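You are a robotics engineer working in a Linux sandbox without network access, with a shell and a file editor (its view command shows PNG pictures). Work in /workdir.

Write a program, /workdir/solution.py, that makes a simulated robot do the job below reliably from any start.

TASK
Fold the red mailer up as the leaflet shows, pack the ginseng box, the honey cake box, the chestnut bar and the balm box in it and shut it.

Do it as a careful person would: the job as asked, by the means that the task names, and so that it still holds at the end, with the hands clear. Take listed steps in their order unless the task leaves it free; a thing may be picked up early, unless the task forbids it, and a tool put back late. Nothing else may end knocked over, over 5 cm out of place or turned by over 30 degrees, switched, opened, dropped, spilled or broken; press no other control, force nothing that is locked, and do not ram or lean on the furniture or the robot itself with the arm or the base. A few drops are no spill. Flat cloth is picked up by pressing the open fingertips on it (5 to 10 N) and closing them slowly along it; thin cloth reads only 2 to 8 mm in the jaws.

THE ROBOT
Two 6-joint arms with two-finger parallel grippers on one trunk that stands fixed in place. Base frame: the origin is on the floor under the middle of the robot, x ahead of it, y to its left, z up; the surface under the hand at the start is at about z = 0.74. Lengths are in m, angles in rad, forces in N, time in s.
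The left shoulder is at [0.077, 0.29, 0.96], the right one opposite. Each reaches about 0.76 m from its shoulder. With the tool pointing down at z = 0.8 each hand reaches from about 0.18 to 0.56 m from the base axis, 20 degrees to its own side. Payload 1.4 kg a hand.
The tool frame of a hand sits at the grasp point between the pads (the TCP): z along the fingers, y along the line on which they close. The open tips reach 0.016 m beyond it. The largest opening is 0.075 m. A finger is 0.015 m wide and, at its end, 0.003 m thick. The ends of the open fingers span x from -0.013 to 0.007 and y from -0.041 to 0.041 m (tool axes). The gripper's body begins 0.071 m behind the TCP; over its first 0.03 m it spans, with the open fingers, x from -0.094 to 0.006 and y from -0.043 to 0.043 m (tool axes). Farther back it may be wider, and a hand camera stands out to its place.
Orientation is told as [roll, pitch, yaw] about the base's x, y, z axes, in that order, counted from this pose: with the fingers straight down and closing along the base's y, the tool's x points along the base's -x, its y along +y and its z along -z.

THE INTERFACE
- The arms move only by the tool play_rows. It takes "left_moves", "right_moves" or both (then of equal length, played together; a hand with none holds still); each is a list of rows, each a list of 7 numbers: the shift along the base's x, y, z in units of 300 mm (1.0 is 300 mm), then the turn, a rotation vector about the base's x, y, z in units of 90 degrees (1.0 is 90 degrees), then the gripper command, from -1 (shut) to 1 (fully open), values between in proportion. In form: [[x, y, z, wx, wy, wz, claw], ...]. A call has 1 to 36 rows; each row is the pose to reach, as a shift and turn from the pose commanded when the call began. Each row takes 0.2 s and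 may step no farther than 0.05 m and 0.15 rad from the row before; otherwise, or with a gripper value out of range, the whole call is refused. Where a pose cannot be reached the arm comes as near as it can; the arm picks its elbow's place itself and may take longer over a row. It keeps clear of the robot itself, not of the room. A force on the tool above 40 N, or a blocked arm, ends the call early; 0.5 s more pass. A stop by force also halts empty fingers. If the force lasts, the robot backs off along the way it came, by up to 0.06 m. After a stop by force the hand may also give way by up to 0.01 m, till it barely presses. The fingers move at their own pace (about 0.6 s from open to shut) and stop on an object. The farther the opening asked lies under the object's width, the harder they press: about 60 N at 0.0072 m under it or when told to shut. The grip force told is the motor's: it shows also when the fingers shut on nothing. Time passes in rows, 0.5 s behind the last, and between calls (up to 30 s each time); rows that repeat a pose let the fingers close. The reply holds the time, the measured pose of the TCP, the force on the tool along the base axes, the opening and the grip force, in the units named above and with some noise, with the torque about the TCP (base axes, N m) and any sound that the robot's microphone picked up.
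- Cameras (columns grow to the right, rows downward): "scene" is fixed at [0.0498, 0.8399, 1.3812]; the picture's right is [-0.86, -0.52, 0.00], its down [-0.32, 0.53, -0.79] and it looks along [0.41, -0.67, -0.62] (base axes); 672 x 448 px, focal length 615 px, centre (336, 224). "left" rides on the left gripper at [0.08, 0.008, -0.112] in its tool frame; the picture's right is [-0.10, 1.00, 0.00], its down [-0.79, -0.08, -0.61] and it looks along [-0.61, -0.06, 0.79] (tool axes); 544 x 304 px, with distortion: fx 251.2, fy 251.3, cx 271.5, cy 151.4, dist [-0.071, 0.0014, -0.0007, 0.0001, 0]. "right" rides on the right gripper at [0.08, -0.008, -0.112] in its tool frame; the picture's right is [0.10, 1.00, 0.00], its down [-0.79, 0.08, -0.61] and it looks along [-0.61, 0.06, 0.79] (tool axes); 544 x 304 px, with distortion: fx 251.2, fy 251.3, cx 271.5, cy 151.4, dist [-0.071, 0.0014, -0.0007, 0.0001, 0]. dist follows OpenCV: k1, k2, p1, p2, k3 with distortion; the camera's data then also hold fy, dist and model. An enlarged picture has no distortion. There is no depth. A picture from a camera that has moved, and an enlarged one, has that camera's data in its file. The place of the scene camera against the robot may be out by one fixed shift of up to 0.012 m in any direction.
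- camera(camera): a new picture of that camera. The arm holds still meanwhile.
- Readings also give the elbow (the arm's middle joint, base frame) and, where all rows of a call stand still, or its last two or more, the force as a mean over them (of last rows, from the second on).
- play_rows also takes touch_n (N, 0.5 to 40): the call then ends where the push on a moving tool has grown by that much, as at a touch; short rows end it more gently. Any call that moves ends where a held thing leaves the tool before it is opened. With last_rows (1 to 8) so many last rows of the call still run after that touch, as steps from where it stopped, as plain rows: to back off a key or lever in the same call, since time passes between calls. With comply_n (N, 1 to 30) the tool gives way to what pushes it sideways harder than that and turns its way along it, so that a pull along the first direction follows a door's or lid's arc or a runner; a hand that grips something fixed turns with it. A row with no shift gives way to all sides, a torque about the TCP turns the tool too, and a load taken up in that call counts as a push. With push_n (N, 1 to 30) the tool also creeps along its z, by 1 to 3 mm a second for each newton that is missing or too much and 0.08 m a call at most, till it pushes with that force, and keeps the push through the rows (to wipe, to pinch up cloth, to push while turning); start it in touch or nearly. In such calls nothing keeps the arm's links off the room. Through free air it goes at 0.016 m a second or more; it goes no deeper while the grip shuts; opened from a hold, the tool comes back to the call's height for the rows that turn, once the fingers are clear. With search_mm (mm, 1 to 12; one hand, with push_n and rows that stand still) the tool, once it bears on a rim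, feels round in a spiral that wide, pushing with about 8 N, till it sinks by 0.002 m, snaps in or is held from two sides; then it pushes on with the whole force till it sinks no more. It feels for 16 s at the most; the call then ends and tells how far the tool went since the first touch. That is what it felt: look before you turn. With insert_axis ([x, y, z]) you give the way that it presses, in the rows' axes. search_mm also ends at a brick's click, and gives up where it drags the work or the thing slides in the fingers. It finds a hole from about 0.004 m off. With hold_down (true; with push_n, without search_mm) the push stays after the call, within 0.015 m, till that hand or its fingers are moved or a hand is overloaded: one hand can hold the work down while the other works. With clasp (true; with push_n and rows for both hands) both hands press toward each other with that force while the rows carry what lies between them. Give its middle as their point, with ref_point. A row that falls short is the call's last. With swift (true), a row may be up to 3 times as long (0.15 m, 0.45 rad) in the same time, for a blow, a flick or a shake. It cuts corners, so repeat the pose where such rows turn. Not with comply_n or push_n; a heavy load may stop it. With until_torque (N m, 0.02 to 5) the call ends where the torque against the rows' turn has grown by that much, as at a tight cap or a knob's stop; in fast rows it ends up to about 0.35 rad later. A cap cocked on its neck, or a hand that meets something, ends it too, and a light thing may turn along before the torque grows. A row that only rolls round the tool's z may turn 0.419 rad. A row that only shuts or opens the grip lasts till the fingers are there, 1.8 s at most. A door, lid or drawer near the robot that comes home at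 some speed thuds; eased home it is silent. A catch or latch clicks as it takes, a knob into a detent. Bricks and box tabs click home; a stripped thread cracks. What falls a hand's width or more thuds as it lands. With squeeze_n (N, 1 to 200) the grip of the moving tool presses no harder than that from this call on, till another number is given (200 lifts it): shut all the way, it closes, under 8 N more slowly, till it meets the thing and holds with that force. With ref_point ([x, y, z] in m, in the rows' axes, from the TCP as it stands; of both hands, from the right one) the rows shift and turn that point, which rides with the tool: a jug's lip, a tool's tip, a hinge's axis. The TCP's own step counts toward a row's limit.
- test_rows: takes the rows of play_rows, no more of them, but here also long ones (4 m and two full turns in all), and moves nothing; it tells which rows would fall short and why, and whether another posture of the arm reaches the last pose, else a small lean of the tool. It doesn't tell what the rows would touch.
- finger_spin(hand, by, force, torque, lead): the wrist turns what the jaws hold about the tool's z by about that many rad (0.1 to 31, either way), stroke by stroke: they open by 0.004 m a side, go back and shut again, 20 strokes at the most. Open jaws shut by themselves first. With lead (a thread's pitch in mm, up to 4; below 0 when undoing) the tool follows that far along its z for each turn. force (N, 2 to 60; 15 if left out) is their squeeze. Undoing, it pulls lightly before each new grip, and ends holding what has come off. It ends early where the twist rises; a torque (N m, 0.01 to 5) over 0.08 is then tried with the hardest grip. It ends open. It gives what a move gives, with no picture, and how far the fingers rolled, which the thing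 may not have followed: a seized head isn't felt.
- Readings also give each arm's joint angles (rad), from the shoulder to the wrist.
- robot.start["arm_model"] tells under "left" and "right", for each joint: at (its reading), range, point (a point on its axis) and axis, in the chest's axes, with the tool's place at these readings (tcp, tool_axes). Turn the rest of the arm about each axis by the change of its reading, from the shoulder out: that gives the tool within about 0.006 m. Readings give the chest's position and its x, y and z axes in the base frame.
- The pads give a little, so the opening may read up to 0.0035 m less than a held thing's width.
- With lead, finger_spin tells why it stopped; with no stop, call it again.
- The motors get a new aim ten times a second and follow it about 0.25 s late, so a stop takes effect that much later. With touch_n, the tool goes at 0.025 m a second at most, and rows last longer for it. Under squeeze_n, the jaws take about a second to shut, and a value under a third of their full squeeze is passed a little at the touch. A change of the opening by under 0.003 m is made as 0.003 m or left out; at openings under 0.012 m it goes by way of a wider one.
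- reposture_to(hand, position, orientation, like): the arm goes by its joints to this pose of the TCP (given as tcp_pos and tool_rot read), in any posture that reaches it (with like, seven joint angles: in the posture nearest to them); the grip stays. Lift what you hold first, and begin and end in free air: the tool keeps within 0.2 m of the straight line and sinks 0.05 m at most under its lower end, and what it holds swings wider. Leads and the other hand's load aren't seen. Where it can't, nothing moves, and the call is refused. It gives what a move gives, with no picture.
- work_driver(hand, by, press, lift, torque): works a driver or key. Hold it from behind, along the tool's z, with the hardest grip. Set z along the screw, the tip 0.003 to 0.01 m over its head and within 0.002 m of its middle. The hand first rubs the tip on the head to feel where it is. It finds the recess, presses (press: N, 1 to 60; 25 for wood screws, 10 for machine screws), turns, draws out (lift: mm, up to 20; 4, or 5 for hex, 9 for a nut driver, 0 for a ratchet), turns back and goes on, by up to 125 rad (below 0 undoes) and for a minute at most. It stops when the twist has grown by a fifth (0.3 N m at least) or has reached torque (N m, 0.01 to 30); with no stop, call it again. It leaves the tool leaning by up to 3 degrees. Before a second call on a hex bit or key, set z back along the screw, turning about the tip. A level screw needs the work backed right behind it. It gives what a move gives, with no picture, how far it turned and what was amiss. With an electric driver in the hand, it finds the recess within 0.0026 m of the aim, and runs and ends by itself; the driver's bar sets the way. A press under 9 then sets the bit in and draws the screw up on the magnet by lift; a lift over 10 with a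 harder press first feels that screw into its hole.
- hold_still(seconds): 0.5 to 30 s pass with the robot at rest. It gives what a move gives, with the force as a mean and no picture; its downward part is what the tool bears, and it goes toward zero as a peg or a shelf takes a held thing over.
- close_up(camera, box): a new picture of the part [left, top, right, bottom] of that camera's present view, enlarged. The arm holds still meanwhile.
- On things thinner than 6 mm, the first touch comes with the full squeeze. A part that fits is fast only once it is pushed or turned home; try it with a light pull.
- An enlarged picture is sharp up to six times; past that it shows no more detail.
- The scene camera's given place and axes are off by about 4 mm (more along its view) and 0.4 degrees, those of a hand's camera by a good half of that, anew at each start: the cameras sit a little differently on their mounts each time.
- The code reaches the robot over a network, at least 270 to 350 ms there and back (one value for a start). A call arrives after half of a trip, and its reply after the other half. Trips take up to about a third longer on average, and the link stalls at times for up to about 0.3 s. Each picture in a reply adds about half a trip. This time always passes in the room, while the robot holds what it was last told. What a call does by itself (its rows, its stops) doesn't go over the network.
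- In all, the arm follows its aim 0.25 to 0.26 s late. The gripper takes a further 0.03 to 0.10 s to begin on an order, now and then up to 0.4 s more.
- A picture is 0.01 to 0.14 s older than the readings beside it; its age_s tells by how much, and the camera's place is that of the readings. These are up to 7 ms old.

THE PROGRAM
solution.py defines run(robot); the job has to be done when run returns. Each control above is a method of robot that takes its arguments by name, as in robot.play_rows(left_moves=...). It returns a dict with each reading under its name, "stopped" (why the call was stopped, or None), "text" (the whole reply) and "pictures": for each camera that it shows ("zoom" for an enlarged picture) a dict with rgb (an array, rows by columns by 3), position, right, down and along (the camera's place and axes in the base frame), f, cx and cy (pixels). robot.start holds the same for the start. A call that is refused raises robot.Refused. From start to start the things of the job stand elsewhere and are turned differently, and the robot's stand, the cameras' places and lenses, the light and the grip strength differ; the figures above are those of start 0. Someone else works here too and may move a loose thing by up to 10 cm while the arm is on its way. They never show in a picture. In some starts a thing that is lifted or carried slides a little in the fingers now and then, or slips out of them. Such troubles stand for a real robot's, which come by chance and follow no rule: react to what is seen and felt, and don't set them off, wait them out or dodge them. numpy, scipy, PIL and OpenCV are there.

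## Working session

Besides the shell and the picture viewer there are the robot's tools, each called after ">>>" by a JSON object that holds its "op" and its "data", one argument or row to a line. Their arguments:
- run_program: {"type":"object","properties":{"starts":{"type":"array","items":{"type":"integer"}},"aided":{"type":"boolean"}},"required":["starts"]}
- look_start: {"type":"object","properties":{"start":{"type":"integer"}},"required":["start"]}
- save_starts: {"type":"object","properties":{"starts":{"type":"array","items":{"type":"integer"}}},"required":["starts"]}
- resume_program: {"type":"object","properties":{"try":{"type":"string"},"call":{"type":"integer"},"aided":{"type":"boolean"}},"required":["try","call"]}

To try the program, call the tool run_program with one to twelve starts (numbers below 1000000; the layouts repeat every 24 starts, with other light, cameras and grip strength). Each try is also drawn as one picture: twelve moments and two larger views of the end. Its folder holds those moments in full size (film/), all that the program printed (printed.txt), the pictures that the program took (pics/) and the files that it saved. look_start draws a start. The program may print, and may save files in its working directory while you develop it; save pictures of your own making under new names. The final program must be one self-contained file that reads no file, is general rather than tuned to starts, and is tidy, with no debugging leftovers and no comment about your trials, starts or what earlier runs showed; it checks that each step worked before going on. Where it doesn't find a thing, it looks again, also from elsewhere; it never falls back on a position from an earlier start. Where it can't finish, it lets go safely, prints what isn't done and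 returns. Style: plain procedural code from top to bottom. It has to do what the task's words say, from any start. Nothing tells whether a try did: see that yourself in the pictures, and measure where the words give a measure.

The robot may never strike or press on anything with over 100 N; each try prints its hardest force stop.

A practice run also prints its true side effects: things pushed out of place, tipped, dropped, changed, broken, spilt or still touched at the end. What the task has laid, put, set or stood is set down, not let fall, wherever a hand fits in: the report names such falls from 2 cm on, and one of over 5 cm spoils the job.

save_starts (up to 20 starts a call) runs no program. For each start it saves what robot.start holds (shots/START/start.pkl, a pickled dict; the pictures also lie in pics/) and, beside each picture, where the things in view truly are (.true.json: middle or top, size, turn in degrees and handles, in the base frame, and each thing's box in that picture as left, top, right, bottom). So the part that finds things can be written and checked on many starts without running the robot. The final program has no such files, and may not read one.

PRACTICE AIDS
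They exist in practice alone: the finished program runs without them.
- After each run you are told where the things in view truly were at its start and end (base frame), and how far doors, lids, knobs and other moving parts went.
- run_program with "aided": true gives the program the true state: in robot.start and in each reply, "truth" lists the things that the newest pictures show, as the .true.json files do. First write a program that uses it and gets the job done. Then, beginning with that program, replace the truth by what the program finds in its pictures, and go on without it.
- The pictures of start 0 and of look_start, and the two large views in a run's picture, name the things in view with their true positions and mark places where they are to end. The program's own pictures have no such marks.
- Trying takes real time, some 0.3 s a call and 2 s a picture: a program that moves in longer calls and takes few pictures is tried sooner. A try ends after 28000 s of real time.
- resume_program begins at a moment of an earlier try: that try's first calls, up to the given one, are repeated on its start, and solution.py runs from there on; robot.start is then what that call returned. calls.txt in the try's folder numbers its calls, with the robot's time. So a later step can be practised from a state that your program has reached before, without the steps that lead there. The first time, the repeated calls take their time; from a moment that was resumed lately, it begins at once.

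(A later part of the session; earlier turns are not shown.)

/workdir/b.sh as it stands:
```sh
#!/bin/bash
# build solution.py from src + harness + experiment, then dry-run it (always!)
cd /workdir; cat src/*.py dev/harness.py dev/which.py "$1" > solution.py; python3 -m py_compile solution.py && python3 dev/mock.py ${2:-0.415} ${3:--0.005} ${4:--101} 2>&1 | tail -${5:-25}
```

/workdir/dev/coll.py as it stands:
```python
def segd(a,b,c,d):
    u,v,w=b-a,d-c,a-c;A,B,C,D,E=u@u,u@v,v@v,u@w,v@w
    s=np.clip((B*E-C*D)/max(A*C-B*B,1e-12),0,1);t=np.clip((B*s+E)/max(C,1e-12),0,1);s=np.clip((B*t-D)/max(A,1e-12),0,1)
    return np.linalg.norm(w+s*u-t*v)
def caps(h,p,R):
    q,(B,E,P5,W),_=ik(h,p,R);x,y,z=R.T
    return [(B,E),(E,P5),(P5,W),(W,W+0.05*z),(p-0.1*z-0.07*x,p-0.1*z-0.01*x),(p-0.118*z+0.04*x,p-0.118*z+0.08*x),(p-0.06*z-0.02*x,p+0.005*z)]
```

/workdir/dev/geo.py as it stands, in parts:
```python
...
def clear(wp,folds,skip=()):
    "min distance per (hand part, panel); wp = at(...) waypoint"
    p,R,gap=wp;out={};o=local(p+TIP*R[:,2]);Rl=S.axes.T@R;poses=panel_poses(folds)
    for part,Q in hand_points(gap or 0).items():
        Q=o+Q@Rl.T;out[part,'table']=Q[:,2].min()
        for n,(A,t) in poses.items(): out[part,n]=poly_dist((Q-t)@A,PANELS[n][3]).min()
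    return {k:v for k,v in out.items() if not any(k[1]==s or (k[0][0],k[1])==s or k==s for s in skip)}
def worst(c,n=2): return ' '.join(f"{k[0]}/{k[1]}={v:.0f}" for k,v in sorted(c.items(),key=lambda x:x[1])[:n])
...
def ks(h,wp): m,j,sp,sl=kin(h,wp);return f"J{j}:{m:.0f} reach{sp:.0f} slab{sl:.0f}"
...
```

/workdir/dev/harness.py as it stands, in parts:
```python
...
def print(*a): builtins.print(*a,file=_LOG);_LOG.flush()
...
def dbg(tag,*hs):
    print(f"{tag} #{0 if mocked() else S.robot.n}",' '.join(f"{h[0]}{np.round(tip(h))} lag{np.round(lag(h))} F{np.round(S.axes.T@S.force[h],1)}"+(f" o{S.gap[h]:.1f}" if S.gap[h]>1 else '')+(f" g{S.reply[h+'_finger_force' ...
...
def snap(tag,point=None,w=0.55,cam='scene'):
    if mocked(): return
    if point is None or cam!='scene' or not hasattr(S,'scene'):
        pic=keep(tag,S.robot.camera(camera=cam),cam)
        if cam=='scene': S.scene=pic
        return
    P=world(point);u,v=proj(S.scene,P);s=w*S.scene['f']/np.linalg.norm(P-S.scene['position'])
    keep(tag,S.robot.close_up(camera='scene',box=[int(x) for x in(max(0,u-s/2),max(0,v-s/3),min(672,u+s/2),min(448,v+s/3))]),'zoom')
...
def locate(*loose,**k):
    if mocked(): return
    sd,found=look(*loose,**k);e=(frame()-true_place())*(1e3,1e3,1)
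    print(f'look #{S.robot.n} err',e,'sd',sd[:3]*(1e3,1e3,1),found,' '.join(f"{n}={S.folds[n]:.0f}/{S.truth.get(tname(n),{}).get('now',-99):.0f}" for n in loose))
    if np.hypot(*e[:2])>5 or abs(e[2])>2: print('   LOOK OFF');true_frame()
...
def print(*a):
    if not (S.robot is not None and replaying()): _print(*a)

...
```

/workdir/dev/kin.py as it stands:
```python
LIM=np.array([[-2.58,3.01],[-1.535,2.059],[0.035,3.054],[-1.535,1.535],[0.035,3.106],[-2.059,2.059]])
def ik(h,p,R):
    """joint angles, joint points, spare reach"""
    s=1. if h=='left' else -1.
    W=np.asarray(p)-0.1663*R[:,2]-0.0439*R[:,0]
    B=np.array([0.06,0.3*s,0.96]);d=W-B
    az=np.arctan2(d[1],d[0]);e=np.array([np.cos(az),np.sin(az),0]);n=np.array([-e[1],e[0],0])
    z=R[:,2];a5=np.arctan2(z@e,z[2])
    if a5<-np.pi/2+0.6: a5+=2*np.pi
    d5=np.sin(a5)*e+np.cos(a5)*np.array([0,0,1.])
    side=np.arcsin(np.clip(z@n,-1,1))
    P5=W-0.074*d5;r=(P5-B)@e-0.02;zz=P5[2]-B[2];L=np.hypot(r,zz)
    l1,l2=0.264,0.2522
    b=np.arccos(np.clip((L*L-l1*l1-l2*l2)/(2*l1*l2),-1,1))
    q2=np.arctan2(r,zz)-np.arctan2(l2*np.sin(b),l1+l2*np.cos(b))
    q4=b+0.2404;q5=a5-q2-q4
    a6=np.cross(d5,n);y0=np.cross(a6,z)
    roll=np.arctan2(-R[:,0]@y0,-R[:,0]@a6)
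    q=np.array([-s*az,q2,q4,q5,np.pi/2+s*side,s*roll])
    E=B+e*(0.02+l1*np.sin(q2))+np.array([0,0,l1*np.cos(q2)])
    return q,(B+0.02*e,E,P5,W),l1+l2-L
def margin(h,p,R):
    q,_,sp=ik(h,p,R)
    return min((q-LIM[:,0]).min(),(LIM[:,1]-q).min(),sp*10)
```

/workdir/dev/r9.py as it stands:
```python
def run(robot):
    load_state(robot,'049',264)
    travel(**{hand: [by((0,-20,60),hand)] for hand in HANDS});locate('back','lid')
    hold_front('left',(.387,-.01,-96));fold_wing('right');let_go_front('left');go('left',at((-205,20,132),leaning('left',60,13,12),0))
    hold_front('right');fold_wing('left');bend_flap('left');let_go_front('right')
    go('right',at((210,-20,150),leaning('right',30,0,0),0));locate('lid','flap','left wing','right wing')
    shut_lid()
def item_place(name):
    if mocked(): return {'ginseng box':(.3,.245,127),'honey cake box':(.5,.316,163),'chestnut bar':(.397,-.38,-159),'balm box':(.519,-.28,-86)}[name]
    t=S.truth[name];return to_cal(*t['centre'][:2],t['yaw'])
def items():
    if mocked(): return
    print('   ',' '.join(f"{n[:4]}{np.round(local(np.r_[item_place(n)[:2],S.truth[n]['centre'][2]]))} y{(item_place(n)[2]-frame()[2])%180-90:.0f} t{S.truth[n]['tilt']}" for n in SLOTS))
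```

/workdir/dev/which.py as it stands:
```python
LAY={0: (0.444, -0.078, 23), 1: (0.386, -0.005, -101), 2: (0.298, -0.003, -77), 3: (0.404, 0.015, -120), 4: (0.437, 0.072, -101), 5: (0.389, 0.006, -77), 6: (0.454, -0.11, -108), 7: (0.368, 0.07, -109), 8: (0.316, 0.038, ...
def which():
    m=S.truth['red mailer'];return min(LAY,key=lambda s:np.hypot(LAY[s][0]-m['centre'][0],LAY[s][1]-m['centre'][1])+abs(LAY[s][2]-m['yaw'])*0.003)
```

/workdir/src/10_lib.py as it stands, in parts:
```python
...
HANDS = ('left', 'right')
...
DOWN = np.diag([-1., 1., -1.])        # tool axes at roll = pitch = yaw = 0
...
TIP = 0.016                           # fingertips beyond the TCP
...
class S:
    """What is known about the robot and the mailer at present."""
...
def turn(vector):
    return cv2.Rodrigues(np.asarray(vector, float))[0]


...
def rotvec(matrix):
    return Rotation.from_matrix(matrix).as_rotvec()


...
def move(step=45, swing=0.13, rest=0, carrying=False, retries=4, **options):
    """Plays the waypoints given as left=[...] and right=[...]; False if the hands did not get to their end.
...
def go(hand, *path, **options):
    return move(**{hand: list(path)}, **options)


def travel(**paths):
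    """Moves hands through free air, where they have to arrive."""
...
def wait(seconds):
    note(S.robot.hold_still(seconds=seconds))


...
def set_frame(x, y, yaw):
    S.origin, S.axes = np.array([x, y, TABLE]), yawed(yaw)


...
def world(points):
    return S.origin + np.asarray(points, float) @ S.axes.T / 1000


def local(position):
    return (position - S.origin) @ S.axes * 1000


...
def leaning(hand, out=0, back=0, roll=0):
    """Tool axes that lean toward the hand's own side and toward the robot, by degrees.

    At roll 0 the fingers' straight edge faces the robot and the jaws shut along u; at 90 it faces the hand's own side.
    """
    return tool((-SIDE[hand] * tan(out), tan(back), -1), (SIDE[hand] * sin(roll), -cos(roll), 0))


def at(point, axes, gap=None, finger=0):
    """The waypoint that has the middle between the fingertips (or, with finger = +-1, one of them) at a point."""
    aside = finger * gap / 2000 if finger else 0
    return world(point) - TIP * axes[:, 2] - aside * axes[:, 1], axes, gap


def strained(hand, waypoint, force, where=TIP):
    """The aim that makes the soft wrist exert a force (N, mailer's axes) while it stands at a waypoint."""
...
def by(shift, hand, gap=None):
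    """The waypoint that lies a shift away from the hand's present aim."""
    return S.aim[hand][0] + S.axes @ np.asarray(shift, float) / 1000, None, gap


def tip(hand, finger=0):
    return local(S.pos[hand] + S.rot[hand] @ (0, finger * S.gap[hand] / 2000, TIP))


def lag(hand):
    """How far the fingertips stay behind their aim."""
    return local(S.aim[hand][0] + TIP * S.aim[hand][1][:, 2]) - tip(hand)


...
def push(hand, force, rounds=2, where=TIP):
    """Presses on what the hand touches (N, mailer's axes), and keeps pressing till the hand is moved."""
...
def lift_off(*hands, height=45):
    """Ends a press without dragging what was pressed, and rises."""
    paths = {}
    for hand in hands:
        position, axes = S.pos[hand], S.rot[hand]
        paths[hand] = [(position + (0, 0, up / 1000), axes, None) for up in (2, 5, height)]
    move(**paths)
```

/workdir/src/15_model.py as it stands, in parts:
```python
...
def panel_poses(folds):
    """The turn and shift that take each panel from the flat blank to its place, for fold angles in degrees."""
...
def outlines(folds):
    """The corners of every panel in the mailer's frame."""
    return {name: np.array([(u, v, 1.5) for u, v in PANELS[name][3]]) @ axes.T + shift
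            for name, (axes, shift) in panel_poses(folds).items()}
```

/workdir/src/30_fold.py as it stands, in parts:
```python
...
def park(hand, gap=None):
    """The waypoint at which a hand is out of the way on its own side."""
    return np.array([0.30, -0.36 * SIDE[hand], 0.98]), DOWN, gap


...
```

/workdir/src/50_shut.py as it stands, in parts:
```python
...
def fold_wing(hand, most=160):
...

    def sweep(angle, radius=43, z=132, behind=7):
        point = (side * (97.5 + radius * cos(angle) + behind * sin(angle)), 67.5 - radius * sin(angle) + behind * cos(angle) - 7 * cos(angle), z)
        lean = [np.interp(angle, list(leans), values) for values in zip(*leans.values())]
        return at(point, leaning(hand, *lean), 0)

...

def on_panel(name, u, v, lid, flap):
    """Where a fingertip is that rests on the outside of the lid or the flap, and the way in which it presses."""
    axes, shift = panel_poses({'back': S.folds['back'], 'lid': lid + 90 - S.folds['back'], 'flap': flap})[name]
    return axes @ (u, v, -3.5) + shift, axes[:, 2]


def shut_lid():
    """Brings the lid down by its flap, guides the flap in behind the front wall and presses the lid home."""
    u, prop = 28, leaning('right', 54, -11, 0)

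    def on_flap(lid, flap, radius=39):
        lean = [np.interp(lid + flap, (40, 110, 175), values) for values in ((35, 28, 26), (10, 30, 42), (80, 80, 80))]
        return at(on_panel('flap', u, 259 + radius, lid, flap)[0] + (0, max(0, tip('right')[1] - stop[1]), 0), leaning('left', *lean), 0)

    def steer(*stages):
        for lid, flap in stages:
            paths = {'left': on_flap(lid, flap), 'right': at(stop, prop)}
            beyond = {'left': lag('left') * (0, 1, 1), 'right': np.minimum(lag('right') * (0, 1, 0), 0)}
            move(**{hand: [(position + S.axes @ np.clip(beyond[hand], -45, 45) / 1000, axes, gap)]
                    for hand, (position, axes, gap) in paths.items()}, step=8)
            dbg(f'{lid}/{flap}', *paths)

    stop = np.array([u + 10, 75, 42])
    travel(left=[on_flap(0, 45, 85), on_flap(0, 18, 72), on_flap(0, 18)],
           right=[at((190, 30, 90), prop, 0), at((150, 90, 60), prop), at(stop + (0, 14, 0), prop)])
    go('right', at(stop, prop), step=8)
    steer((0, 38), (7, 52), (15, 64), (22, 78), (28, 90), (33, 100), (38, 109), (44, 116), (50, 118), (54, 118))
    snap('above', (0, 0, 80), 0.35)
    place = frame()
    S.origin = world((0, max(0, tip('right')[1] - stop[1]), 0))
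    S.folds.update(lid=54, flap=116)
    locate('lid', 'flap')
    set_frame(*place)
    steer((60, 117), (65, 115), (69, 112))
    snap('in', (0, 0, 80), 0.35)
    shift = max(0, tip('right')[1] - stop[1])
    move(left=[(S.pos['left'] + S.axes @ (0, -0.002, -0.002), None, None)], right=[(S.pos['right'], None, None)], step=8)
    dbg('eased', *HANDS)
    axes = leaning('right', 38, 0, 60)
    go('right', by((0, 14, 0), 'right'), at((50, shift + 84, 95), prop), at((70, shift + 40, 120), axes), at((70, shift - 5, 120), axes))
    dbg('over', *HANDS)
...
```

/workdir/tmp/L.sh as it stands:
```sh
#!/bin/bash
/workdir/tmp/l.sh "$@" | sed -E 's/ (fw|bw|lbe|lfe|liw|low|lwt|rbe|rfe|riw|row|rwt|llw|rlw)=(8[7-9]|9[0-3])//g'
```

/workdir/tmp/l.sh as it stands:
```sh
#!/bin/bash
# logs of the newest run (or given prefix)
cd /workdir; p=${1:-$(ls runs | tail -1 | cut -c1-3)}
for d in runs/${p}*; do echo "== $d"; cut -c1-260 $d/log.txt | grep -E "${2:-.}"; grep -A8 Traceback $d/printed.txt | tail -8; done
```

```bash
cd /workdir; python3 tmp/t9.py 051 352 385 264 2>&1 | cut -c1-220 | tail -22; tmp/L.sh | tail -32 | cut -c1-200
```

```text
352 91.2 22.5 55.7 tilt 0 hinge [64.8 64. ] crease [ 12.5 183. ] c-pv [27.7 -0.1] tip r,n [ 81.5 -30.1] F r,n [ 0.7 -0.7] True
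353 91.2 22.5 55.7 tilt 0 hinge [64.8 64. ] crease [ 12.5 183. ] c-pv [27.7 -0.1] tip r,n [ 81.4 -30.1] F r,n [-0.7 -0.3] True
354 91.2 22.4 55.7 tilt 0 hinge [65.3 64. ] crease [ 13.4 183. ] c-pv [28.2 -0.2] tip r,n [ 83.  -30.6] F r,n [0.8 0.5] True
355 91.2 22.4 55.7 tilt 0 hinge [65.3 64. ] crease [ 13.4 183. ] c-pv [28.2 -0.2] tip r,n [231.9 -33.2] F r,n [ 0.8 -0.6] True
359 91.2 22.4 55.7 tilt 0 hinge [65.3 64. ] crease [ 13.4 183. ] c-pv [28.2 -0.2] tip r,n [231.6 -33. ] F r,n [ 0.5 -0.4] True
Traceback (most recent call last):
  File "/workdir/tmp/t9.py", line 8, in <module>
    name,r=pickle.load(f);t.update({x['name']:x for x in r.get('truth',[])});seen={x['name'] for x in r.get('truth',[])}
           ~~~~~~~~~~~^^^
EOFError: Ran out of input
pinched #311 l[-57 66 218] lag[-1 1 -0] F[ 0.7 0.1 -0.8] o2.5 g28 T-0.02 l=2 tf=-1 |M[1. 1. 2.] 1
bent #312 l[-57 42 200] lag[-1 2 -1] F[-0.4 -1.9 0.8] o2.5 g28 T0.02 l=2 tf=75 |M[1. 1. 1.] 1
let go #315 l[-58 50 211] lag[-0 -0 -0] F[ 0.2 -0.2 0.1] o40.3 tf=43 |M[1. 0. 2.] 1
look #322 err [ 0.9  0.1 -0.6] sd [1.  1.1 0.4] [152, 103, 202] lid=2/1 flap=39/43 left wing=88/87 right wing=88/89
0/38 #325 l[ 27 49 226] lag[1 0 1] F[1.5 2.8 0.5] r[36 73 42] lag[2 2 0] F[ 0.4 -0.1 -1 ] tf=43 |M[ 0. -2.  1.] -0
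7/52 #326 l[ 29 24 221] lag[-1 -2 -2] F[0.5 2 0.6] r[36 73 42] lag[2 2 0] F[-0.2 0.4 -0.3] l=5 tf=44 |M[-0. -6.  1.] -0
15/64 #327 l[ 32  2 205] lag[-4 -7 -5] F[-0.2 1.6 2 ] r[36 73 42] lag[2 2 0] F[-0.4 0.8 0.7] l=14 tf=54 |M[-0. -6.  2.] -0
22/78 #328 l[ 32 -22 183] lag[-4 -5 -6] F[ 0 -1.1 4.6] r[36 73 42] lag[2 2 0] F[ 0 -0.2 -0.8] l=25 tf=69 |M[-0. -6.  1.] -0
28/90 #329 l[ 31 -33 165] lag[-3 -1 -6] F[-1.4 -1.7 4.3] r[36 74 42] lag[2 1 0] F[-0.1 1.5 0 ] l=35 tf=75 |M[1. 0. 1.] -1
33/100 #330 l[ 32 -36 149] lag[-4 0 -5] F[-0.8 -4.8 5.8] r[36 78 41] lag[ 2 -3 1] F[-0.5 3  0.4] l=41 tf=85 |M[3. 4. 1.] -0
38/109 #331 l[ 33 -38 134] lag[-5 4 -2] F[-0.4 -6.3 5.7] r[37 79 42] lag[ 1 -7 0] F[ 0.8 5.3 -1.1] l=47 tf=100 |M[3. 6. 1.] -0
44/116 #332 l[ 31 -34 122] lag[-3 2 -1] F[-0.1 -2.4 3 ] r[37 78 41] lag[ 1 -10  1] F[ 0.2 6.6 -0.6] l=39 tf=116 |M[3. 5. 1.] -0
50/118 #333 l[ 29 -39 111] lag[-1 -0 -1] F[-0.3 -0.1 0 ] r[39 68 38] lag[-1 -3 4] F[-0.5 -0.1 -0.7] l=21 tf=60 |M[ 2. -4.  1.] -3
54/118 #334 l[ 28 -47 101] lag[0 0 0] F[0.4 0.4 0.7] r[38 71 41] lag[-0 0 1] F[ 0.2 -0.6 0.4] l=21 tf=60 |M[ 2. -5.  1.] -3
look #338 err [ 0.2 -1.5 -0.2] sd [0.9 0.7 0.6] [46, 37, 11] lid=52/21 flap=116/60
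60/117 #339 l[ 28 -51 91] lag[-0 0 -0] F[-0.1 0.2 0.5] r[38 75 41] lag[-0 0 1] F[ 0.2 -1.3 -0.1] l=21 tf=60 |M[ 2. -5.  1.] -3
65/115 #340 l[ 29 -54 80] lag[-1 -0 -0] F[ 0.1 -0.2 0.6] r[38 75 41] lag[-0 0 1] F[-0.1 -0  1 ] l=21 tf=60 |M[ 2. -5.  1.] -3
69/112 #341 l[ 29 -57 73] lag[-1 -1 -1] F[0.2 0.1 0.7] r[38 75 41] lag[-0 0 1] F[ 0.7 -1.3 1.2] l=21 tf=60 |M[ 2. -5.  1.] -3
eased #343 l[ 29 -58 72] lag[-0 -1 -1] F[ 0.3 0.1 -0.2] r[38 75 41] lag[-0 -0 0] F[-1 -0.4 0.1] l=21 tf=60 |M[ 2. -5.  1.] -3
over #344 l[ 30 -58 72] lag[-1 -0 -1] F[-1.3 -1.1 0.6] r[ 68 -1 118] lag[ 2 -4 2] F[-0.1 1.6 0.8] l=25 tf=59 |M[ -0. -32.   1.] -12
on lid #345 l[ 30 -58 72] lag[0 0 0] F[-0.1 -1  0.1] r[ 68 -1 115] lag[0 0 0] F[-0.5 0.1 -0.9] l=23 tf=56 |M[ -1. -35.   1.] -13
off flap #347 l[-150 -80 168] lag[0 0 2] F[ 0.1 -1.4 -0.4] r[ 67 -1 116] lag[ 0 -0 -0] F[-0.2 0.6 0.6] l=23 tf=56 |M[ -1. -35.   1.] -13
down85 #348 r[74 -9 82] lag[ 3 -2 -3] F[-0 -0.5 1.2] l=24 tf=56 |M[ -4. -49.   1.] -18
down78 #349 r[73 -8 75] lag[ 3 -2 -3] F[-0.3 0.8 1.8] l=23 tf=56 |M[ -6. -51.   1.] -18
down72 #350 r[74 -9 70] lag[ 2 -2 -4] F[ 0.5 -0.2 1.5] l=23 tf=56 |M[ -7. -53.   1.] -19
down68 #351 r[ 74 -10 66] lag[ 2 -1 -4] F[ 2.1 -0.2 7.2] l=22 tf=56 |M[ -7. -53.   1.] -19
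pressed #352 r[76 -9 64] lag[ 13 -2 -11] F[ 2.4 1.3 14.9] l=22 tf=56 |M[ -7. -53.   2.] -19
pressed #353 r[75 -9 64] lag[ 13 -2 -11] F[ 1.3 -0.5 14.9] l=22 tf=56 |M[ -7. -53.   2.] -19
off #354 r[ 73 -11 135] lag[ 3 2 -1] F[ 0.3 -0.1 -1 ] l=22 tf=56 |M[ -8. -54.   1.] -20
look #358 err [ 40.8 -12.9  22.6] sd [4.1 2.3 1.8] [2, 10, 10] lid=90/22
   LOOK OFF
end #360  tf=56 |M[0. 0. 1.] 0
```

```bash
cd /workdir; python3 - <<'E'
s=open('src/50_shut.py').read()
i=s.index('def on_panel')
s=s[:i]+'''def on_panel(name, u, v, lid, flap):
    """A point on the outside of the lid or the flap, and the way into the card there."""
    axes, shift = panel_poses({'back': S.folds['back'], 'lid': lid + 90 - S.folds['back'], 'flap': flap})[name]
    return axes @ (u, v, -1) + shift + (0, -1.5, 0), axes[:, 2]


def shut_lid():
    """Brings the lid down with open jaws astride its front crease, which keep the flap bent till it is behind the front wall."""
    u, prop = 28, leaning('right', 54, -11, 0)
    stop = np.array([u + 10, 75, 42])

    def astride(lid, flap, spare=0, radius=39):
        axes = turn(S.axes[:, 0] * np.radians(np.clip(lid + flap / 2 - 90, 5, 28))) @ leaning('left', 24, 0, 90)
        point, (crease, inward) = on_panel('flap', u, 259 + radius, lid, flap)[0], on_panel('lid', u, 259, lid, flap)
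        gap = min(75, (crease - point) @ inward / (axes[:, 1] @ S.axes @ inward) + spare)
        return at(point + (0, max(0, tip('right')[1] - stop[1]), 0), axes, gap, -1)

    def steer(*stages):
        for stage in stages:
            position, axes, gap = astride(*stage)
            tilt = rotvec(S.aim['left'][1] @ S.rot['left'].T)
            beyond = np.clip(lag('left') * (0, 1, 1), -45, 45)
            left = position + TIP * (axes[:, 2] - turn(tilt) @ axes[:, 2]) + S.axes @ beyond / 1000, turn(tilt) @ axes, gap
            move(left=[left], right=[at(stop + (0, np.clip(lag('right')[1], -45, 0), 0), prop)], step=8)
            dbg(f'{stage}', *HANDS)

    travel(left=[astride(0, 45, 99, 85), astride(0, 18, 99, 72), astride(0, 18, 99)],
           right=[at((190, 30, 90), prop, 0), at((150, 90, 60), prop), at(stop + (0, 14, 0), prop)])
    go('right', at(stop, prop), step=8)
    steer((0, 38, 99), (10, 52, 99), (21, 65, 99), (32, 77, 20), (40, 88, 8), (44, 98, 3), (47, 108), (50, 116), (54, 118))
    snap('above', (0, 0, 80), 0.35)
    steer((59, 118), (64, 117), (69, 114))
    snap('in', (0, 0, 80), 0.35)
    S.origin = world((0, max(0, tip('right')[1] - stop[1]), 0))
    axes = astride(69, 114)[1]

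    def on_lid(lid, gap=None, newtons=3):
        point, inward = on_panel('lid', u, 228, lid, 90)
        return strained('left', at(point, axes, gap, 1), inward * newtons)

    move(left=[on_lid(71, 72)], right=[(S.pos['right'] + S.axes @ (0, 0.003, 0), S.rot['right'], None)], step=6, rest=1)
    dbg('eased', *HANDS)
    for lid in (76, 81, 86, 90):
        go('left', on_lid(lid, 72, 4), step=5, rest=1)
        dbg(f'down{lid}', 'left')
    for newtons in (8, 14):
        push('left', (0, 0, -newtons), rounds=3)
        dbg('pressed', 'left')
    wait(15)
    dbg('pressed', 'left')
    snap('pressed', (0, 0, 60), 0.35)
    lift_off('left', height=70)
    dbg('off', 'left')
    go('right', by((0, 14, 0), 'right'), at((150, 90, 60), prop), at((190, 30, 120), prop))
    travel(left=[(np.array([0.24, 0.3, 0.95]), DOWN, 75)], right=[park('right')])
    S.folds.update(lid=90, flap=90)
    locate('lid')
    wait(20)
    snap('shut', (0, 0, 60), 0.35)
    dbg('end')
'''
s=s.replace("def sweep(angle, radius=43, z=132, behind=7):\n","def sweep(angle, z=123, behind=7):\n        radius = np.interp(angle, (0, 90, 160), (46, 37, 42))\n")
open('src/50_shut.py','w').write(s)
E
./b.sh dev/r9.py 0.398 -0.003 -86 40
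cat > tmp/t10.py <<'E'
exec(open('/workdir/dev/geo.py').read())
src=open('/workdir/src/50_shut.py').read();exec(src)
set_frame(.387,-.01,-96);S.folds=dict(front=90,back=90)
for h in HANDS: S.folds.update({h+' outer':90,h+' top':90,h+' inner':90,h+' wing':90,h+' front ear':90,h+' back ear':90})
u=28
def astride(lid, flap, spare=0, radius=39):
        axes = turn(S.axes[:, 0] * np.radians(np.clip(lid + flap / 2 - 90, 5, 28))) @ leaning('left', 24, 0, 90)
        point, (crease, inward) = on_panel('flap', u, 259 + radius, lid, flap)[0], on_panel('lid', u, 259, lid, flap)
        gap = min(75, (crease - point) @ inward / (axes[:, 1] @ S.axes @ inward) + spare)
        return at(point, axes, gap, -1)
for st in [(0,38,99),(21,65,99),(32,77,20),(40,88,8),(44,98,3),(47,108),(54,118),(64,117),(69,114)]:
    wp=astride(*st);F=dict(S.folds,lid=st[0],flap=st[1]);print(st,round(wp[2]),local(wp[0]+TIP*wp[1][:,2]),worst(clear(wp,F),5),ks('left',wp),outlines(F)['flap'][5])
axes=wp[1]
for lid in (71,80,90):
    wp=at(on_panel('lid',u,228,lid,90)[0],axes,72,1);F=dict(S.folds,lid=lid,flap=180-lid);print(lid,worst(clear(wp,F),5),ks('left',wp))
E
python3 tmp/t10.py
```

```text
(0.398, -0.003, -86.0)
  behind: arms=24(42)
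  wing: arms=25(45)
  (0, 38, 99): lJ=-2(j4) lreach=-29
  (10, 52, 99): lJ=1(j4) lreach=-1
  pressed: slab=4(l2)
  off: slab=6(l2)
  time 190
(0, 38, 99) 75 [ 28.  80. 230.] f-/flap=-1 s-/flap=6 f-/lid=36 s-/lid=56 f+/lid=61 J4:-1 reach-12 slab320 [ 74.  32. 239.]
(21, 65, 99) 75 [ 28.  17. 194.] f-/flap=-1 s-/flap=19 f+/lid=34 f+/flap=34 f-/lid=39 J4:28 reach52 slab248 [ 74. -37. 189.]
(32, 77, 20) 65 [ 28.  -9. 167.] f-/flap=-1 f+/lid=16 s-/flap=20 f+/flap=23 s+/lid=26 J4:37 reach84 slab211 [ 74. -56. 156.]
(40, 88, 8) 59 [ 28. -21. 144.] f-/flap=-0 f+/lid=5 s+/lid=18 s-/flap=18 f+/flap=21 J4:44 reach103 slab189 [ 74. -62. 129.]
(44, 98, 3) 56 [ 28. -23. 131.] f-/flap=1 f+/lid=1 s+/lid=15 s-/flap=15 s+/flap=25 J4:46 reach110 slab181 [ 74. -58. 113.]
(47, 108) 50 [ 28. -24. 123.] f+/lid=-1 f-/flap=1 s+/lid=11 s-/flap=14 s+/flap=22 J4:56 reach134 slab166 [ 74. -52. 101.]
(54, 118) 44 [ 28. -27. 111.] f+/lid=-1 f-/flap=1 s+/lid=10 s-/flap=13 s+/flap=19 J3:62 reach181 slab127 [ 74. -46.  84.]
(64, 117) 47 [ 28. -32.  93.] f+/lid=-1 f-/flap=1 s-/flap=11 s+/lid=12 f-/front=17 J3:55 reach206 slab96 [ 74. -49.  64.]
(69, 114) 52 [ 28. -33.  84.] f+/lid=-1 f-/flap=1 f-/front=8 s-/flap=11 s+/lid=13 J3:54 reach209 slab88 [ 74. -51.  54.]
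71 f+/lid=-1 s+/lid=14 f+/flap=20 s+/flap=20 f-/front=22 J3:50 reach225 slab70
80 f+/lid=-1 s+/lid=16 f+/flap=23 s+/flap=23 f-/front=31 J3:48 reach232 slab56
90 f+/lid=-1 s+/lid=18 f+/flap=26 s+/flap=27 f+/front=29 J3:47 reach237 slab42
```

```bash
cd /workdir; python3 - <<'E'
s=open('src/50_shut.py').read()
s=s.replace("""        axes = turn(S.axes[:, 0] * np.radians(np.clip(lid + flap / 2 - 90, 5, 28))) @ leaning('left', 24, 0, 90)
""","""        back, out = (np.interp(lid + flap, (45, 120, 140, 180), values) for values in ((22, 6, 6, 27), (36, 25, 24, 24)))
        axes = turn(S.axes[:, 0] * np.radians(back)) @ leaning('left', out, 0, 90)
""")
open('src/50_shut.py','w').write(s)
E
./b.sh dev/r9.py 0.398 -0.003 -86 40
```

```text
(0.398, -0.003, -86.0)
  behind: arms=24(42)
  wing: arms=25(45)
  pressed: slab=8(l2)
  off: slab=9(l2)
  time 189
```

>>> {"op": "resume_program", "data": {
  "try": "runs/049_start9",
  "call": 264,
  "aided": true
}}

```text
start 9: the program ran to its end; ended at 785 s after 93 calls; force stops 0; side effects: none; picture: runs/052_start9/film.png
truly, at the start (base frame, m): red mailer middle [0.415, -0.005, 0.741], turned -101.0 degrees; ginseng box middle [0.297, 0.29, 0.749], turned 129.0 degrees; red mailer inside top [0.419, -0.006, 0.743], turned -101.0 degrees; honey cake box middle [0.5, 0.316, 0.749], turned 163.0 degrees; chestnut bar middle [0.397, -0.38, 0.748], turned -159.0 degrees; balm box middle [0.519, -0.28, 0.749], turned -86.0 degrees; red mailer left front ear middle [0.345, 0.145, 0.741], turned to -0.0 degrees (shut 90.0, open 0.0); red mailer left wall top middle [0.448, 0.166, 0.741], turned to 0.0 degrees (shut 90.0, open 0.0); red mailer left outer wall middle [0.441, 0.132, 0.741], turned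 to 0.0 degrees (shut 90.0, open 0.0); red mailer left inner wall middle [0.454, 0.2, 0.741], turned to 0.0 degrees (shut 90.0, open 0.0); red mailer right front ear middle [0.295, -0.12, 0.741], turned to -0.0 degrees (shut 90.0, open 0.0); red mailer right wall top middle [0.382, -0.177, 0.741], turned to 0.0 degrees (shut 90.0, open 0.0); red mailer right outer wall middle [0.389, -0.143, 0.741], turned to 0.0 degrees (shut 90.0, open 0.0); red mailer right inner wall middle [0.376, -0.211, 0.741], turned to 0.0 degrees (shut 90.0, open 0.0); red mailer front wall middle [0.319, 0.013, 0.741], turned to 0.0 degrees (shut 90.0, open 0.0); red mailer left back ear middle [0.535, 0.109, 0.741], turned to 0.0 degrees (shut 90.0, open 0.0)
truly, at the end (base frame, m): red mailer middle [0.353, 0.006, 0.741], turned -98.0 degrees; ginseng box middle [0.3, 0.245, 0.749], turned 127.0 degrees; red mailer inside top [0.357, 0.005, 0.743], turned -98.0 degrees; honey cake box middle [0.5, 0.316, 0.749], turned 163.0 degrees; chestnut bar middle [0.397, -0.38, 0.748], turned -159.0 degrees; balm box middle [0.519, -0.28, 0.749], turned -86.0 degrees; red mailer left lid wing middle [0.373, 0.101, 0.842], turned to 89.8 degrees (shut 90.0, open 0.0); red mailer left wall top middle [0.368, 0.11, 0.805], turned to 90.3 degrees (shut 90.0, open 0.0); red mailer left outer wall middle [0.369, 0.113, 0.773], turned to 89.6 degrees (shut 90.0, open 0.0); red mailer left inner wall middle [0.368, 0.106, 0.773], turned to 89.0 degrees (shut 90.0, open 0.0); red mailer right lid wing middle [0.345, -0.091, 0.842], turned to 90.3 degrees (shut 90.0, open 0.0); red mailer tuck flap middle [0.312, 0.012, 0.896], turned to 70.8 degrees (shut 90.0, open 0.0); red mailer right wall top middle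 [0.338, -0.098, 0.805], turned to 89.5 degrees (shut 90.0, open 0.0); red mailer right outer wall middle [0.338, -0.102, 0.773], turned to 89.6 degrees (shut 90.0, open 0.0); red mailer right inner wall middle [0.339, -0.095, 0.774], turned to 89.9 degrees (shut 90.0, open 0.0); red mailer front wall middle [0.287, 0.015, 0.773], turned to 89.4 degrees (shut 90.0, open 0.0)
truly, parts that move: red mailer left front ear turns from 90 (shut) to 0 (open) degrees: -0 at the start, -0 to -0 on the way, -0 at the end; red mailer left wall top turns from 90 (shut) to 0 (open) degrees: 0 at the start, 0 to 90.8 on the way, 90.3 at the end; red mailer left outer wall turns from 90 (shut) to 0 (open) degrees: 0 at the start, 0 to 89.6 on the way, 89.6 at the end; red mailer left inner wall turns from 90 (shut) to 0 (open) degrees: 0 at the start, 0 to 89 on the way, 89 at the end; red mailer right front ear turns from 90 (shut) to 0 (open) degrees: -0 at the start, -0 to 89.6 on the way, 89.6 at the end; red mailer right wall top turns from 90 (shut) to 0 (open) degrees: 0 at the start, 0 to 90 on the way, 89.5 at the end; red mailer right outer wall turns from 90 (shut) to 0 (open) degrees: 0 at the start, 0 to 89.6 on the way, 89.6 at the end; red mailer right inner wall turns from 90 (shut) to 0 (open) degrees: 0 at the start, 0 to 89.9 on the way, 89.9 at the end
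```

```bash
cd /workdir; tmp/L.sh | cut -c1-200; python3 tmp/t9.py 052 320 345 264 2>&1 | cut -c1-200
```

```text
== runs/052_start9
look #269 err [0.1 0.9 0. ] sd [1.4 0.9 0.2] [188, 109, 96] back=89/90 lid=1/1
behind #277 r[141 100 135] lag[-1 2 -3] F[-0.1 0.7 -0.6] rlw=1 |M[ 2. -2.  2.] 1
45 #278 r[134 47 123] lag[-3 -9 0] F[2 3.4 1.2] l=8 rlw=14 |M[ 3. -3.  3.] -0 tilt2
120 #279 r[ 99 43 123] lag[-16 -9  0] F[6.7 1.6 0.9] l=10 rlw=94 |M[ 2. -3.  3.] -0 tilt1
wing #282 r[ 59 53 120] lag[-1 2 3] F[ 0.1 -2.2 -0.6] l=-4 rlw=152 |M[-1. -1.  1.] 2
held #283 r[ 59 53 120] lag[-1 2 3] F[ 0.9 -1.8 -0.5] l=-4 rlw=152 |M[-1. -1.  1.] 2
rest #284 r[120 31 124] lag[ 1 0 -1] F[-0.7 -1.3 -0.1] l=-2 |M[-1. -1.  2.] 2
look #288 err [ 0.3 -0.7 -0.3] sd [0.9 1.1 0.3] [136, 38, 171] lid=-1/-2 right wing=92/91
behind #298 l[-140 103 130] lag[-0 -1 2] F[0.1 1.8 0 ] llw=1 |M[-1. -1.  2.] 0
45 #299 l[-133  46 123] lag[ 1 -8 0] F[-0.9 3.8 0.3] llw=15 |M[-2. -2.  3.] 0 tilt2
120 #300 l[-99 45 125] lag[ 16 -11 -2] F[-4.5 2.1 0.8] llw=94 l=12 |M[-1. -2.  3.] 0 tilt2
wing #303 l[-60 53 119] lag[2 3 4] F[-2 -2.2 0.1] llw=151 l=-4 |M[ 2. -0.  1.] -2
held #304 l[-60 53 119] lag[2 2 4] F[-1.1 -2.2 -0.1] llw=151 l=-4 |M[ 2. -0.  1.] -2
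rest #305 l[-120  32 123] lag[-1 -0 -0] F[-0.2 0.1 0.3] |M[ 2. -0.  2.] -2
look #309 err [-0.3  0.6  0.5] sd [0.7 0.7 0.3] [62, 158, 47] lid=-2/-4 left wing=91/90
pinched #312 l[-57 66 218] lag[-1 1 -0] F[-0.6 0.1 -1 ] o2.5 g28 T0.00 l=1 |M[1. 0. 2.] -1
bent #313 l[-57 43 200] lag[-1 1 -1] F[-0.5 -0.7 1.9] o2.5 g28 T0.06 l=2 tf=75 |M[1. 0. 1.] -1
let go #316 l[-58 50 212] lag[ 0 0 -1] F[-1  0.5 -0.4] o40.3 l=1 tf=43 |M[1. 0. 2.] 0
look #323 err [ 0.6  0.6 -0.6] sd [1.1 1.  0.4] [149, 91, 219] lid=3/1 flap=40/43 left wing=90/90 right wing=88/90
(0, 38, 99) #326 l[ 29 81 237] lag[-1 0 1] F[ 0.4 1.1 -0.4] o74.9 r[38 75 40] lag[0 0 2] F[-0.6 0.2 0 ] l=1 tf=43 |M[-0. -1.  1.] -0
(10, 52, 99) #327 l[ 29 50 228] lag[-1 -4 -3] F[0.6 1.1 2.2] o74.9 r[38 75 40] lag[0 0 2] F[ 0.3 0.8 -0.2] l=9 tf=46 |M[ 0. -5.  1.] -0
(21, 65, 99) #328 l[ 29 17 201] lag[-1 -3 -5] F[-1.3 -1.3 2.8] o74.9 r[38 75 40] lag[0 0 2] F[-0  0.4 -0.1] l=22 tf=58 |M[ 0. -5.  1.] -0
(32, 77, 20) #329 l[ 29 -14 167] lag[-1 3 -3] F[-0.5 -0.8 3.1] o65.5 r[38 74 40] lag[0 1 2] F[ 0.8 0.6 -0.3] l=38 tf=63 |M[ 1. -4.  1.] -0
(40, 88, 8) #330 l[ 28 -26 142] lag[-0 9 -1] F[-0.4 -1.2 4.4] o59.4 r[37 76 40] lag[ 1 -1 2] F[ 0.1 -0.4 0.4] l=49 tf=65 |M[1. 2. 1.] -0
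(44, 98, 3) #331 l[ 27 -29 130] lag[ 1 17 1] F[-0.5 -3  3.6] o54.0 r[36 79 41] lag[ 2 -5 1] F[0 1.9 0.6] l=54 tf=69 |M[1. 6. 1.] -0
(47, 108) #332 l[ 25 -25 118] lag[ 3 22 7] F[ 0.9 -3  3.4] o49.0 r[37 83 42] lag[ 1 -12  0] F[ 0.6 4.7 -0.5] l=58 tf=85 |M[ 1. 12.  2.] -2
(50, 116) #333 l[ 25 -14 115] lag[ 3 21 11] F[ 0.6 -5.2 3.5] o45.4 r[36 82 41] lag[ 2 -19  1] F[0.5 6.9 0.6] l=58 tf=116 |M[ 1. 12.  1.] -2
(54, 118) #334 l[ 25 -16 112] lag[ 3 18 10] F[ 0.4 -4.2 4 ] o45.4 r[36 81 41] lag[ 2 -25  1] F[2.2 9.2 1.1] l=60 tf=119 |M[ 1. 12.  1.] -2
(59, 118) #336 l[ 24 -22 102] lag[ 4 18 10] F[-0.6 -6.1 3.1] o45.4 r[36 75 41] lag[ 2 -25  1] F[1.2 8.4 3.2] l=65 tf=123 |M[1. 7. 1.] -3
(64, 117) #337 l[ 25 -24 96] lag[ 3 12 8] F[-0.3 -3.8 2.2] o48.6 r[36 71 41] lag[ 2 -21  1] F[1.7 7.8 3.4] l=65 tf=124 |M[0. 1. 1.] -3
(69, 114) #338 l[ 26 -26 88] lag[2 7 4] F[-1.1 -3  3.4] o51.8 r[37 68 41] lag[ 1 -14  1] F[ 0.3 3 -0.6] l=63 tf=124 |M[ 1. -3.  1.] -3
eased #340 l[ 30 -56 84] lag[-6 -9 -8] F[0.5 1.9 1.5] o72.4 r[36 70 40] lag[1 1 0] F[-0.9 0.7 -0.1] l=61 tf=104 |M[  2. -21.   1.] -4
down76 #341 l[ 30 -56 81] lag[ -7 -13 -15] F[-1.7 -1.6 10.9] o72.0 l=62 tf=106 |M[  2. -22.   1.] -4
down81 #342 l[ 33 -52 78] lag[-10 -18 -19] F[-2 -1.2 13.7] o71.6 l=62 tf=108 |M[  5. -19.   1.] -4
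down86 #343 l[ 36 -48 75] lag[-13 -22 -24] F[-5.5 -2.5 19.3] o71.3 l=63 tf=111 |M[  6. -18.   1.] -3
down90 #344 l[ 38 -44 71] lag[-15 -26 -27] F[-3.6 -2.4 20.8] o71.3 l=64 tf=113 |M[  7. -18.   1.] -3
pressed #345 l[ 38 -42 73] lag[-11 -15 -17] F[-1.2 -0.3 8 ] o72.0 l=63 tf=112 |M[  7. -18.   1.] -3
pressed #347 l[ 38 -45 71] lag[-20 -26 -28] F[-1 -0.3 15.8] o71.6 l=63 tf=112 |M[  7. -18.   1.] -3
pressed #348 l[ 38 -45 71] lag[-20 -26 -28] F[-0.5 -0.1 14.4] o71.6 l=63 tf=112 |M[  7. -18.   1.] -3
off #350 l[ 37 -47 141] lag[ 0 2 -1] F[ 0.2 0.5 -0.7] o72.0 l=36 tf=71 |M[  5. -25.   1.] -4
look #355 err [ 0.5 -0.8 -0.3] sd [1.3 1.3 0.5] [31, 85, 143] lid=90/36
end #357  tf=71 |M[-1. -1.  1.] 0
320 89.6 1.3 43.1 tilt 0 hinge [67.4 64. ] crease [ 65.4 194. ] c-pv [28.3 -0.6] tip r,n [90.1  0.7] F r,n [ 0.1 -0.4] True
324 89.6 1.3 43.1 tilt 0 hinge [67.4 64. ] crease [ 65.4 194. ] c-pv [28.3 -0.6] tip r,n [22.2 55.7] F r,n [0.2 0.7] True
325 89.6 1.3 43.1 tilt 0 hinge [66.5 64. ] crease [ 64.5 194. ] c-pv [27.7  0.2] tip r,n [21.3 56.7] F r,n [0.4 0.6] True
326 89.6 1.3 43.1 tilt 0 hinge [66.5 64. ] crease [ 64.5 194. ] c-pv [27.7  0.2] tip r,n [18.6 42.3] F r,n [-1.1  0.5] True
327 91.2 8.9 45.8 tilt 0 hinge [65.5 64. ] crease [ 42.4 192. ] c-pv [28.2  0.2] tip r,n [ 9.5 36.9] F r,n [0.3 2.4] True
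328 91.2 22.3 58.1 tilt 0 hinge [64.5 64. ] crease [ 13.1 183. ] c-pv [27.5 -0. ] tip r,n [-6.1 19.2] F r,n [1.7 2.6] True
329 91.2 38.1 63.3 tilt 0 hinge [65.5 64. ] crease [-17.1 165. ] c-pv [27.8  0.1] tip r,n [-6.5  0.2] F r,n [0.1 3.2] True
330 91.2 48.8 64.8 tilt 0 hinge [65.5 64. ] crease [-34.2 148. ] c-pv [27.9 -0.3] tip r,n [-3.9 -7.9] F r,n [-0.7  4.5] True
331 91.2 53.7 69.1 tilt 0 hinge [64.6 64. ] crease [-41.3 139. ] c-pv [28.1 -0.4] tip r,n [ -0.5 -11.4] F r,n [0.4 4.6] True
332 91.2 57.9 85.2 tilt 0 hinge [64.8 64. ] crease [-45.5 131. ] c-pv [28.7  0.6] tip r,n [  4.6 -15.5] F r,n [-1.   4.4] True
333 91.1 58.0 116.4 tilt 0 hinge [65.9 64. ] crease [-45.5 131. ] c-pv [28.1 -0.1] tip r,n [ 14.5 -21.8] F r,n [-3.1  5.4] True
334 91.2 60.3 119.1 tilt 0 hinge [64.9 64. ] crease [-48.7 126. ] c-pv [28.   0.3] tip r,n [ 14.5 -22.1] F r,n [-4.   4.1] True
336 91.2 65.3 122.9 tilt 0 hinge [65.9 64. ] crease [-52.8 116. ] c-pv [28.3  0.7] tip r,n [ 18.2 -23. ] F r,n [-4.1  5.5] True
337 91.2 64.6 124.2 tilt 0 hinge [64.9 64. ] crease [-52.8 118. ] c-pv [28.5 -0.2] tip r,n [ 27.  -24.1] F r,n [-2.8  3.3] True
338 91.2 62.9 124.1 tilt 0 hinge [65.1 64. ] crease [-50.8 121. ] c-pv [28.3 -0.1] tip r,n [ 36.8 -24.1] F r,n [-3.8  2.6] True
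340 91.2 60.7 104.4 tilt 0 hinge [65.3 64. ] crease [-49.8 125. ] c-pv [27.7 -0.5] tip r,n [ 35.5 -25.9] F r,n [-1.9 -1.5] True
341 91.2 61.5 105.5 tilt 0 hinge [65.3 64. ] crease [-49.8 124. ] c-pv [28.5 -0.7] tip r,n [ 38. -26.] F r,n [-10.3   3.9] True
342 91.1 62.4 108.2 tilt 0 hinge [65.1 64. ] crease [-51. 122.] c-pv [28.3  0. ] tip r,n [ 40.6 -26.7] F r,n [-13.4   3.3] True
343 90.9 63.2 110.6 tilt 0 hinge [65.1 64. ] crease [-50.8 121. ] c-pv [28.2  0.4] tip r,n [ 43.9 -27. ] F r,n [-19.    4.6] True
344 90.7 64.0 113.4 tilt 0 hinge [65.9 64. ] crease [-52. 120.] c-pv [28.   0.1] tip r,n [ 47.6 -29.5] F r,n [-20.7   3.3] True
345 90.7 63.3 112.3 tilt 0 hinge [66.1 64. ] crease [-50.8 121. ] c-pv [28.1  0.3] tip r,n [ 45.8 -31.2] F r,n [-8.   0.9] True
```

```bash
cd /workdir; python3 - <<'E'
s=open('src/50_shut.py').read()
i=s.index('def on_panel')
s=s[:i]+'''def on_panel(name, u, v, lid, flap, off=0):
    """A point on (or off) the outside of the lid or the flap, and the way into the card there."""
    axes, shift = panel_poses({'back': S.folds['back'], 'lid': lid + 90 - S.folds['back'], 'flap': flap})[name]
    return axes @ (u, v, -off) + shift + (0, -1.5, 0), axes[:, 2]


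def shut_lid():
    """Brings the lid down with open jaws astride its front crease, which keep the flap bent till it is behind the front wall."""
    u, prop, corner = 28, leaning('right', 54, -11, 0), np.array([0, 0, 2.5])
    stop = np.array([u + 10, 74, 42])

    def lean(back, out=24):
        return turn(S.axes[:, 0] * np.radians(back)) @ leaning('left', out, 0, 90)

    def astride(lid, flap, spare=0, off=0):
        axes = lean(*[np.interp(lid + flap, (45, 120, 140, 180), values) for values in ((22, 6, 6, 27), (36, 25, 24, 24))])
        point, (crease, inward) = on_panel('flap', u, 295, lid, flap, off)[0], on_panel('lid', u, 259, lid, flap)
        gap = min(75, (crease - point) @ inward / (axes[:, 1] @ S.axes @ inward) + spare)
        return at(point + corner + (0, max(0, tip('right')[1] - stop[1]), 0), axes, gap, -1)

    def steer(*stages):
        for stage in stages:
            for _ in range(3):
                position, axes, gap = astride(*stage)
                tilted = turn(rotvec(S.aim['left'][1] @ S.rot['left'].T)) @ axes
                beyond = S.axes @ np.clip(lag('left') * (0, 1, 1), -40, 40) / 1000
                go('left', (position + TIP * (axes[:, 2] - tilted[:, 2]) + beyond, tilted, gap), step=8)
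                dbg(f'{stage}', *HANDS)
                if np.linalg.norm((local(astride(*stage)[0]) - local(S.pos['left']))[1:]) < 4:
                    break

    lid, flap = S.folds['lid'] + S.folds['back'] - 90, S.folds['flap']
    travel(left=[astride(lid, flap, 99, 60), astride(lid, flap, 99, 14)],
           right=[at((190, 30, 90), prop, 0), at((150, 90, 60), prop), at(stop + (0, 14, 0), prop)])
    move(left=[astride(lid, flap, 99)], right=[at(stop, prop)], step=8)
    steer((10, 54, 99), (21, 66, 99), (31, 78, 20), (38, 90, 8), (43, 102, 2), (48, 112), (55, 116), (62, 116), (67, 114), (71, 111))
    snap('in', (0, 0, 80), 0.35)
    S.origin = world((0, max(0, tip('right')[1] - stop[1]), 0))
    spot = 129.5 + np.linalg.norm((tip('left', 1) - on_panel('lid', u, 129.5, 0, 0)[0])[1:])

    def on_lid(lid, newtons=3):
        point, inward = on_panel('lid', u, spot, lid, 90)
        return strained('left', at(point + corner, lean(8), 75, 1), inward * newtons)

    move(left=[on_lid(72)], right=[(S.pos['right'] + S.axes @ (0, 0.003, 0), S.rot['right'], None)], step=6, rest=1)
    dbg('eased', *HANDS)
    for lid in (77, 82, 86, 90):
        go('left', on_lid(lid, 4), step=5, rest=1)
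        dbg(f'down{lid}', 'left')
    for newtons in (8, 14):
        push('left', (0, 0, -newtons), rounds=3)
        dbg('pressed', 'left')
    wait(15)
    dbg('pressed', 'left')
    snap('pressed', (0, 0, 60), 0.35)
    lift_off('left', height=70)
    dbg('off', 'left')
    go('right', by((0, 14, 0), 'right'), at((150, 90, 60), prop), at((190, 30, 120), prop))
    travel(left=[(np.array([0.24, 0.3, 0.95]), DOWN, 75)], right=[park('right')])
    S.folds.update(lid=90, flap=90)
    locate('lid')
    wait(20)
    snap('shut', (0, 0, 60), 0.35)
    dbg('end')
'''
open('src/50_shut.py','w').write(s)
E
sed -i "s/travel(\*\*{hand: \[by((0,-20,60),hand)\] for hand in HANDS});locate('back','lid')/travel(**{hand: [by((0,-20,60),hand)] for hand in HANDS});S.folds.setdefault('lid',0);locate('back','lid')/" dev/r9.py
./b.sh dev/r9.py 0.398 -0.003 -86 40
```

```text
(0.398, -0.003, -86.0)
  behind: arms=24(42)
  wing: arms=25(45)
  time 185
```

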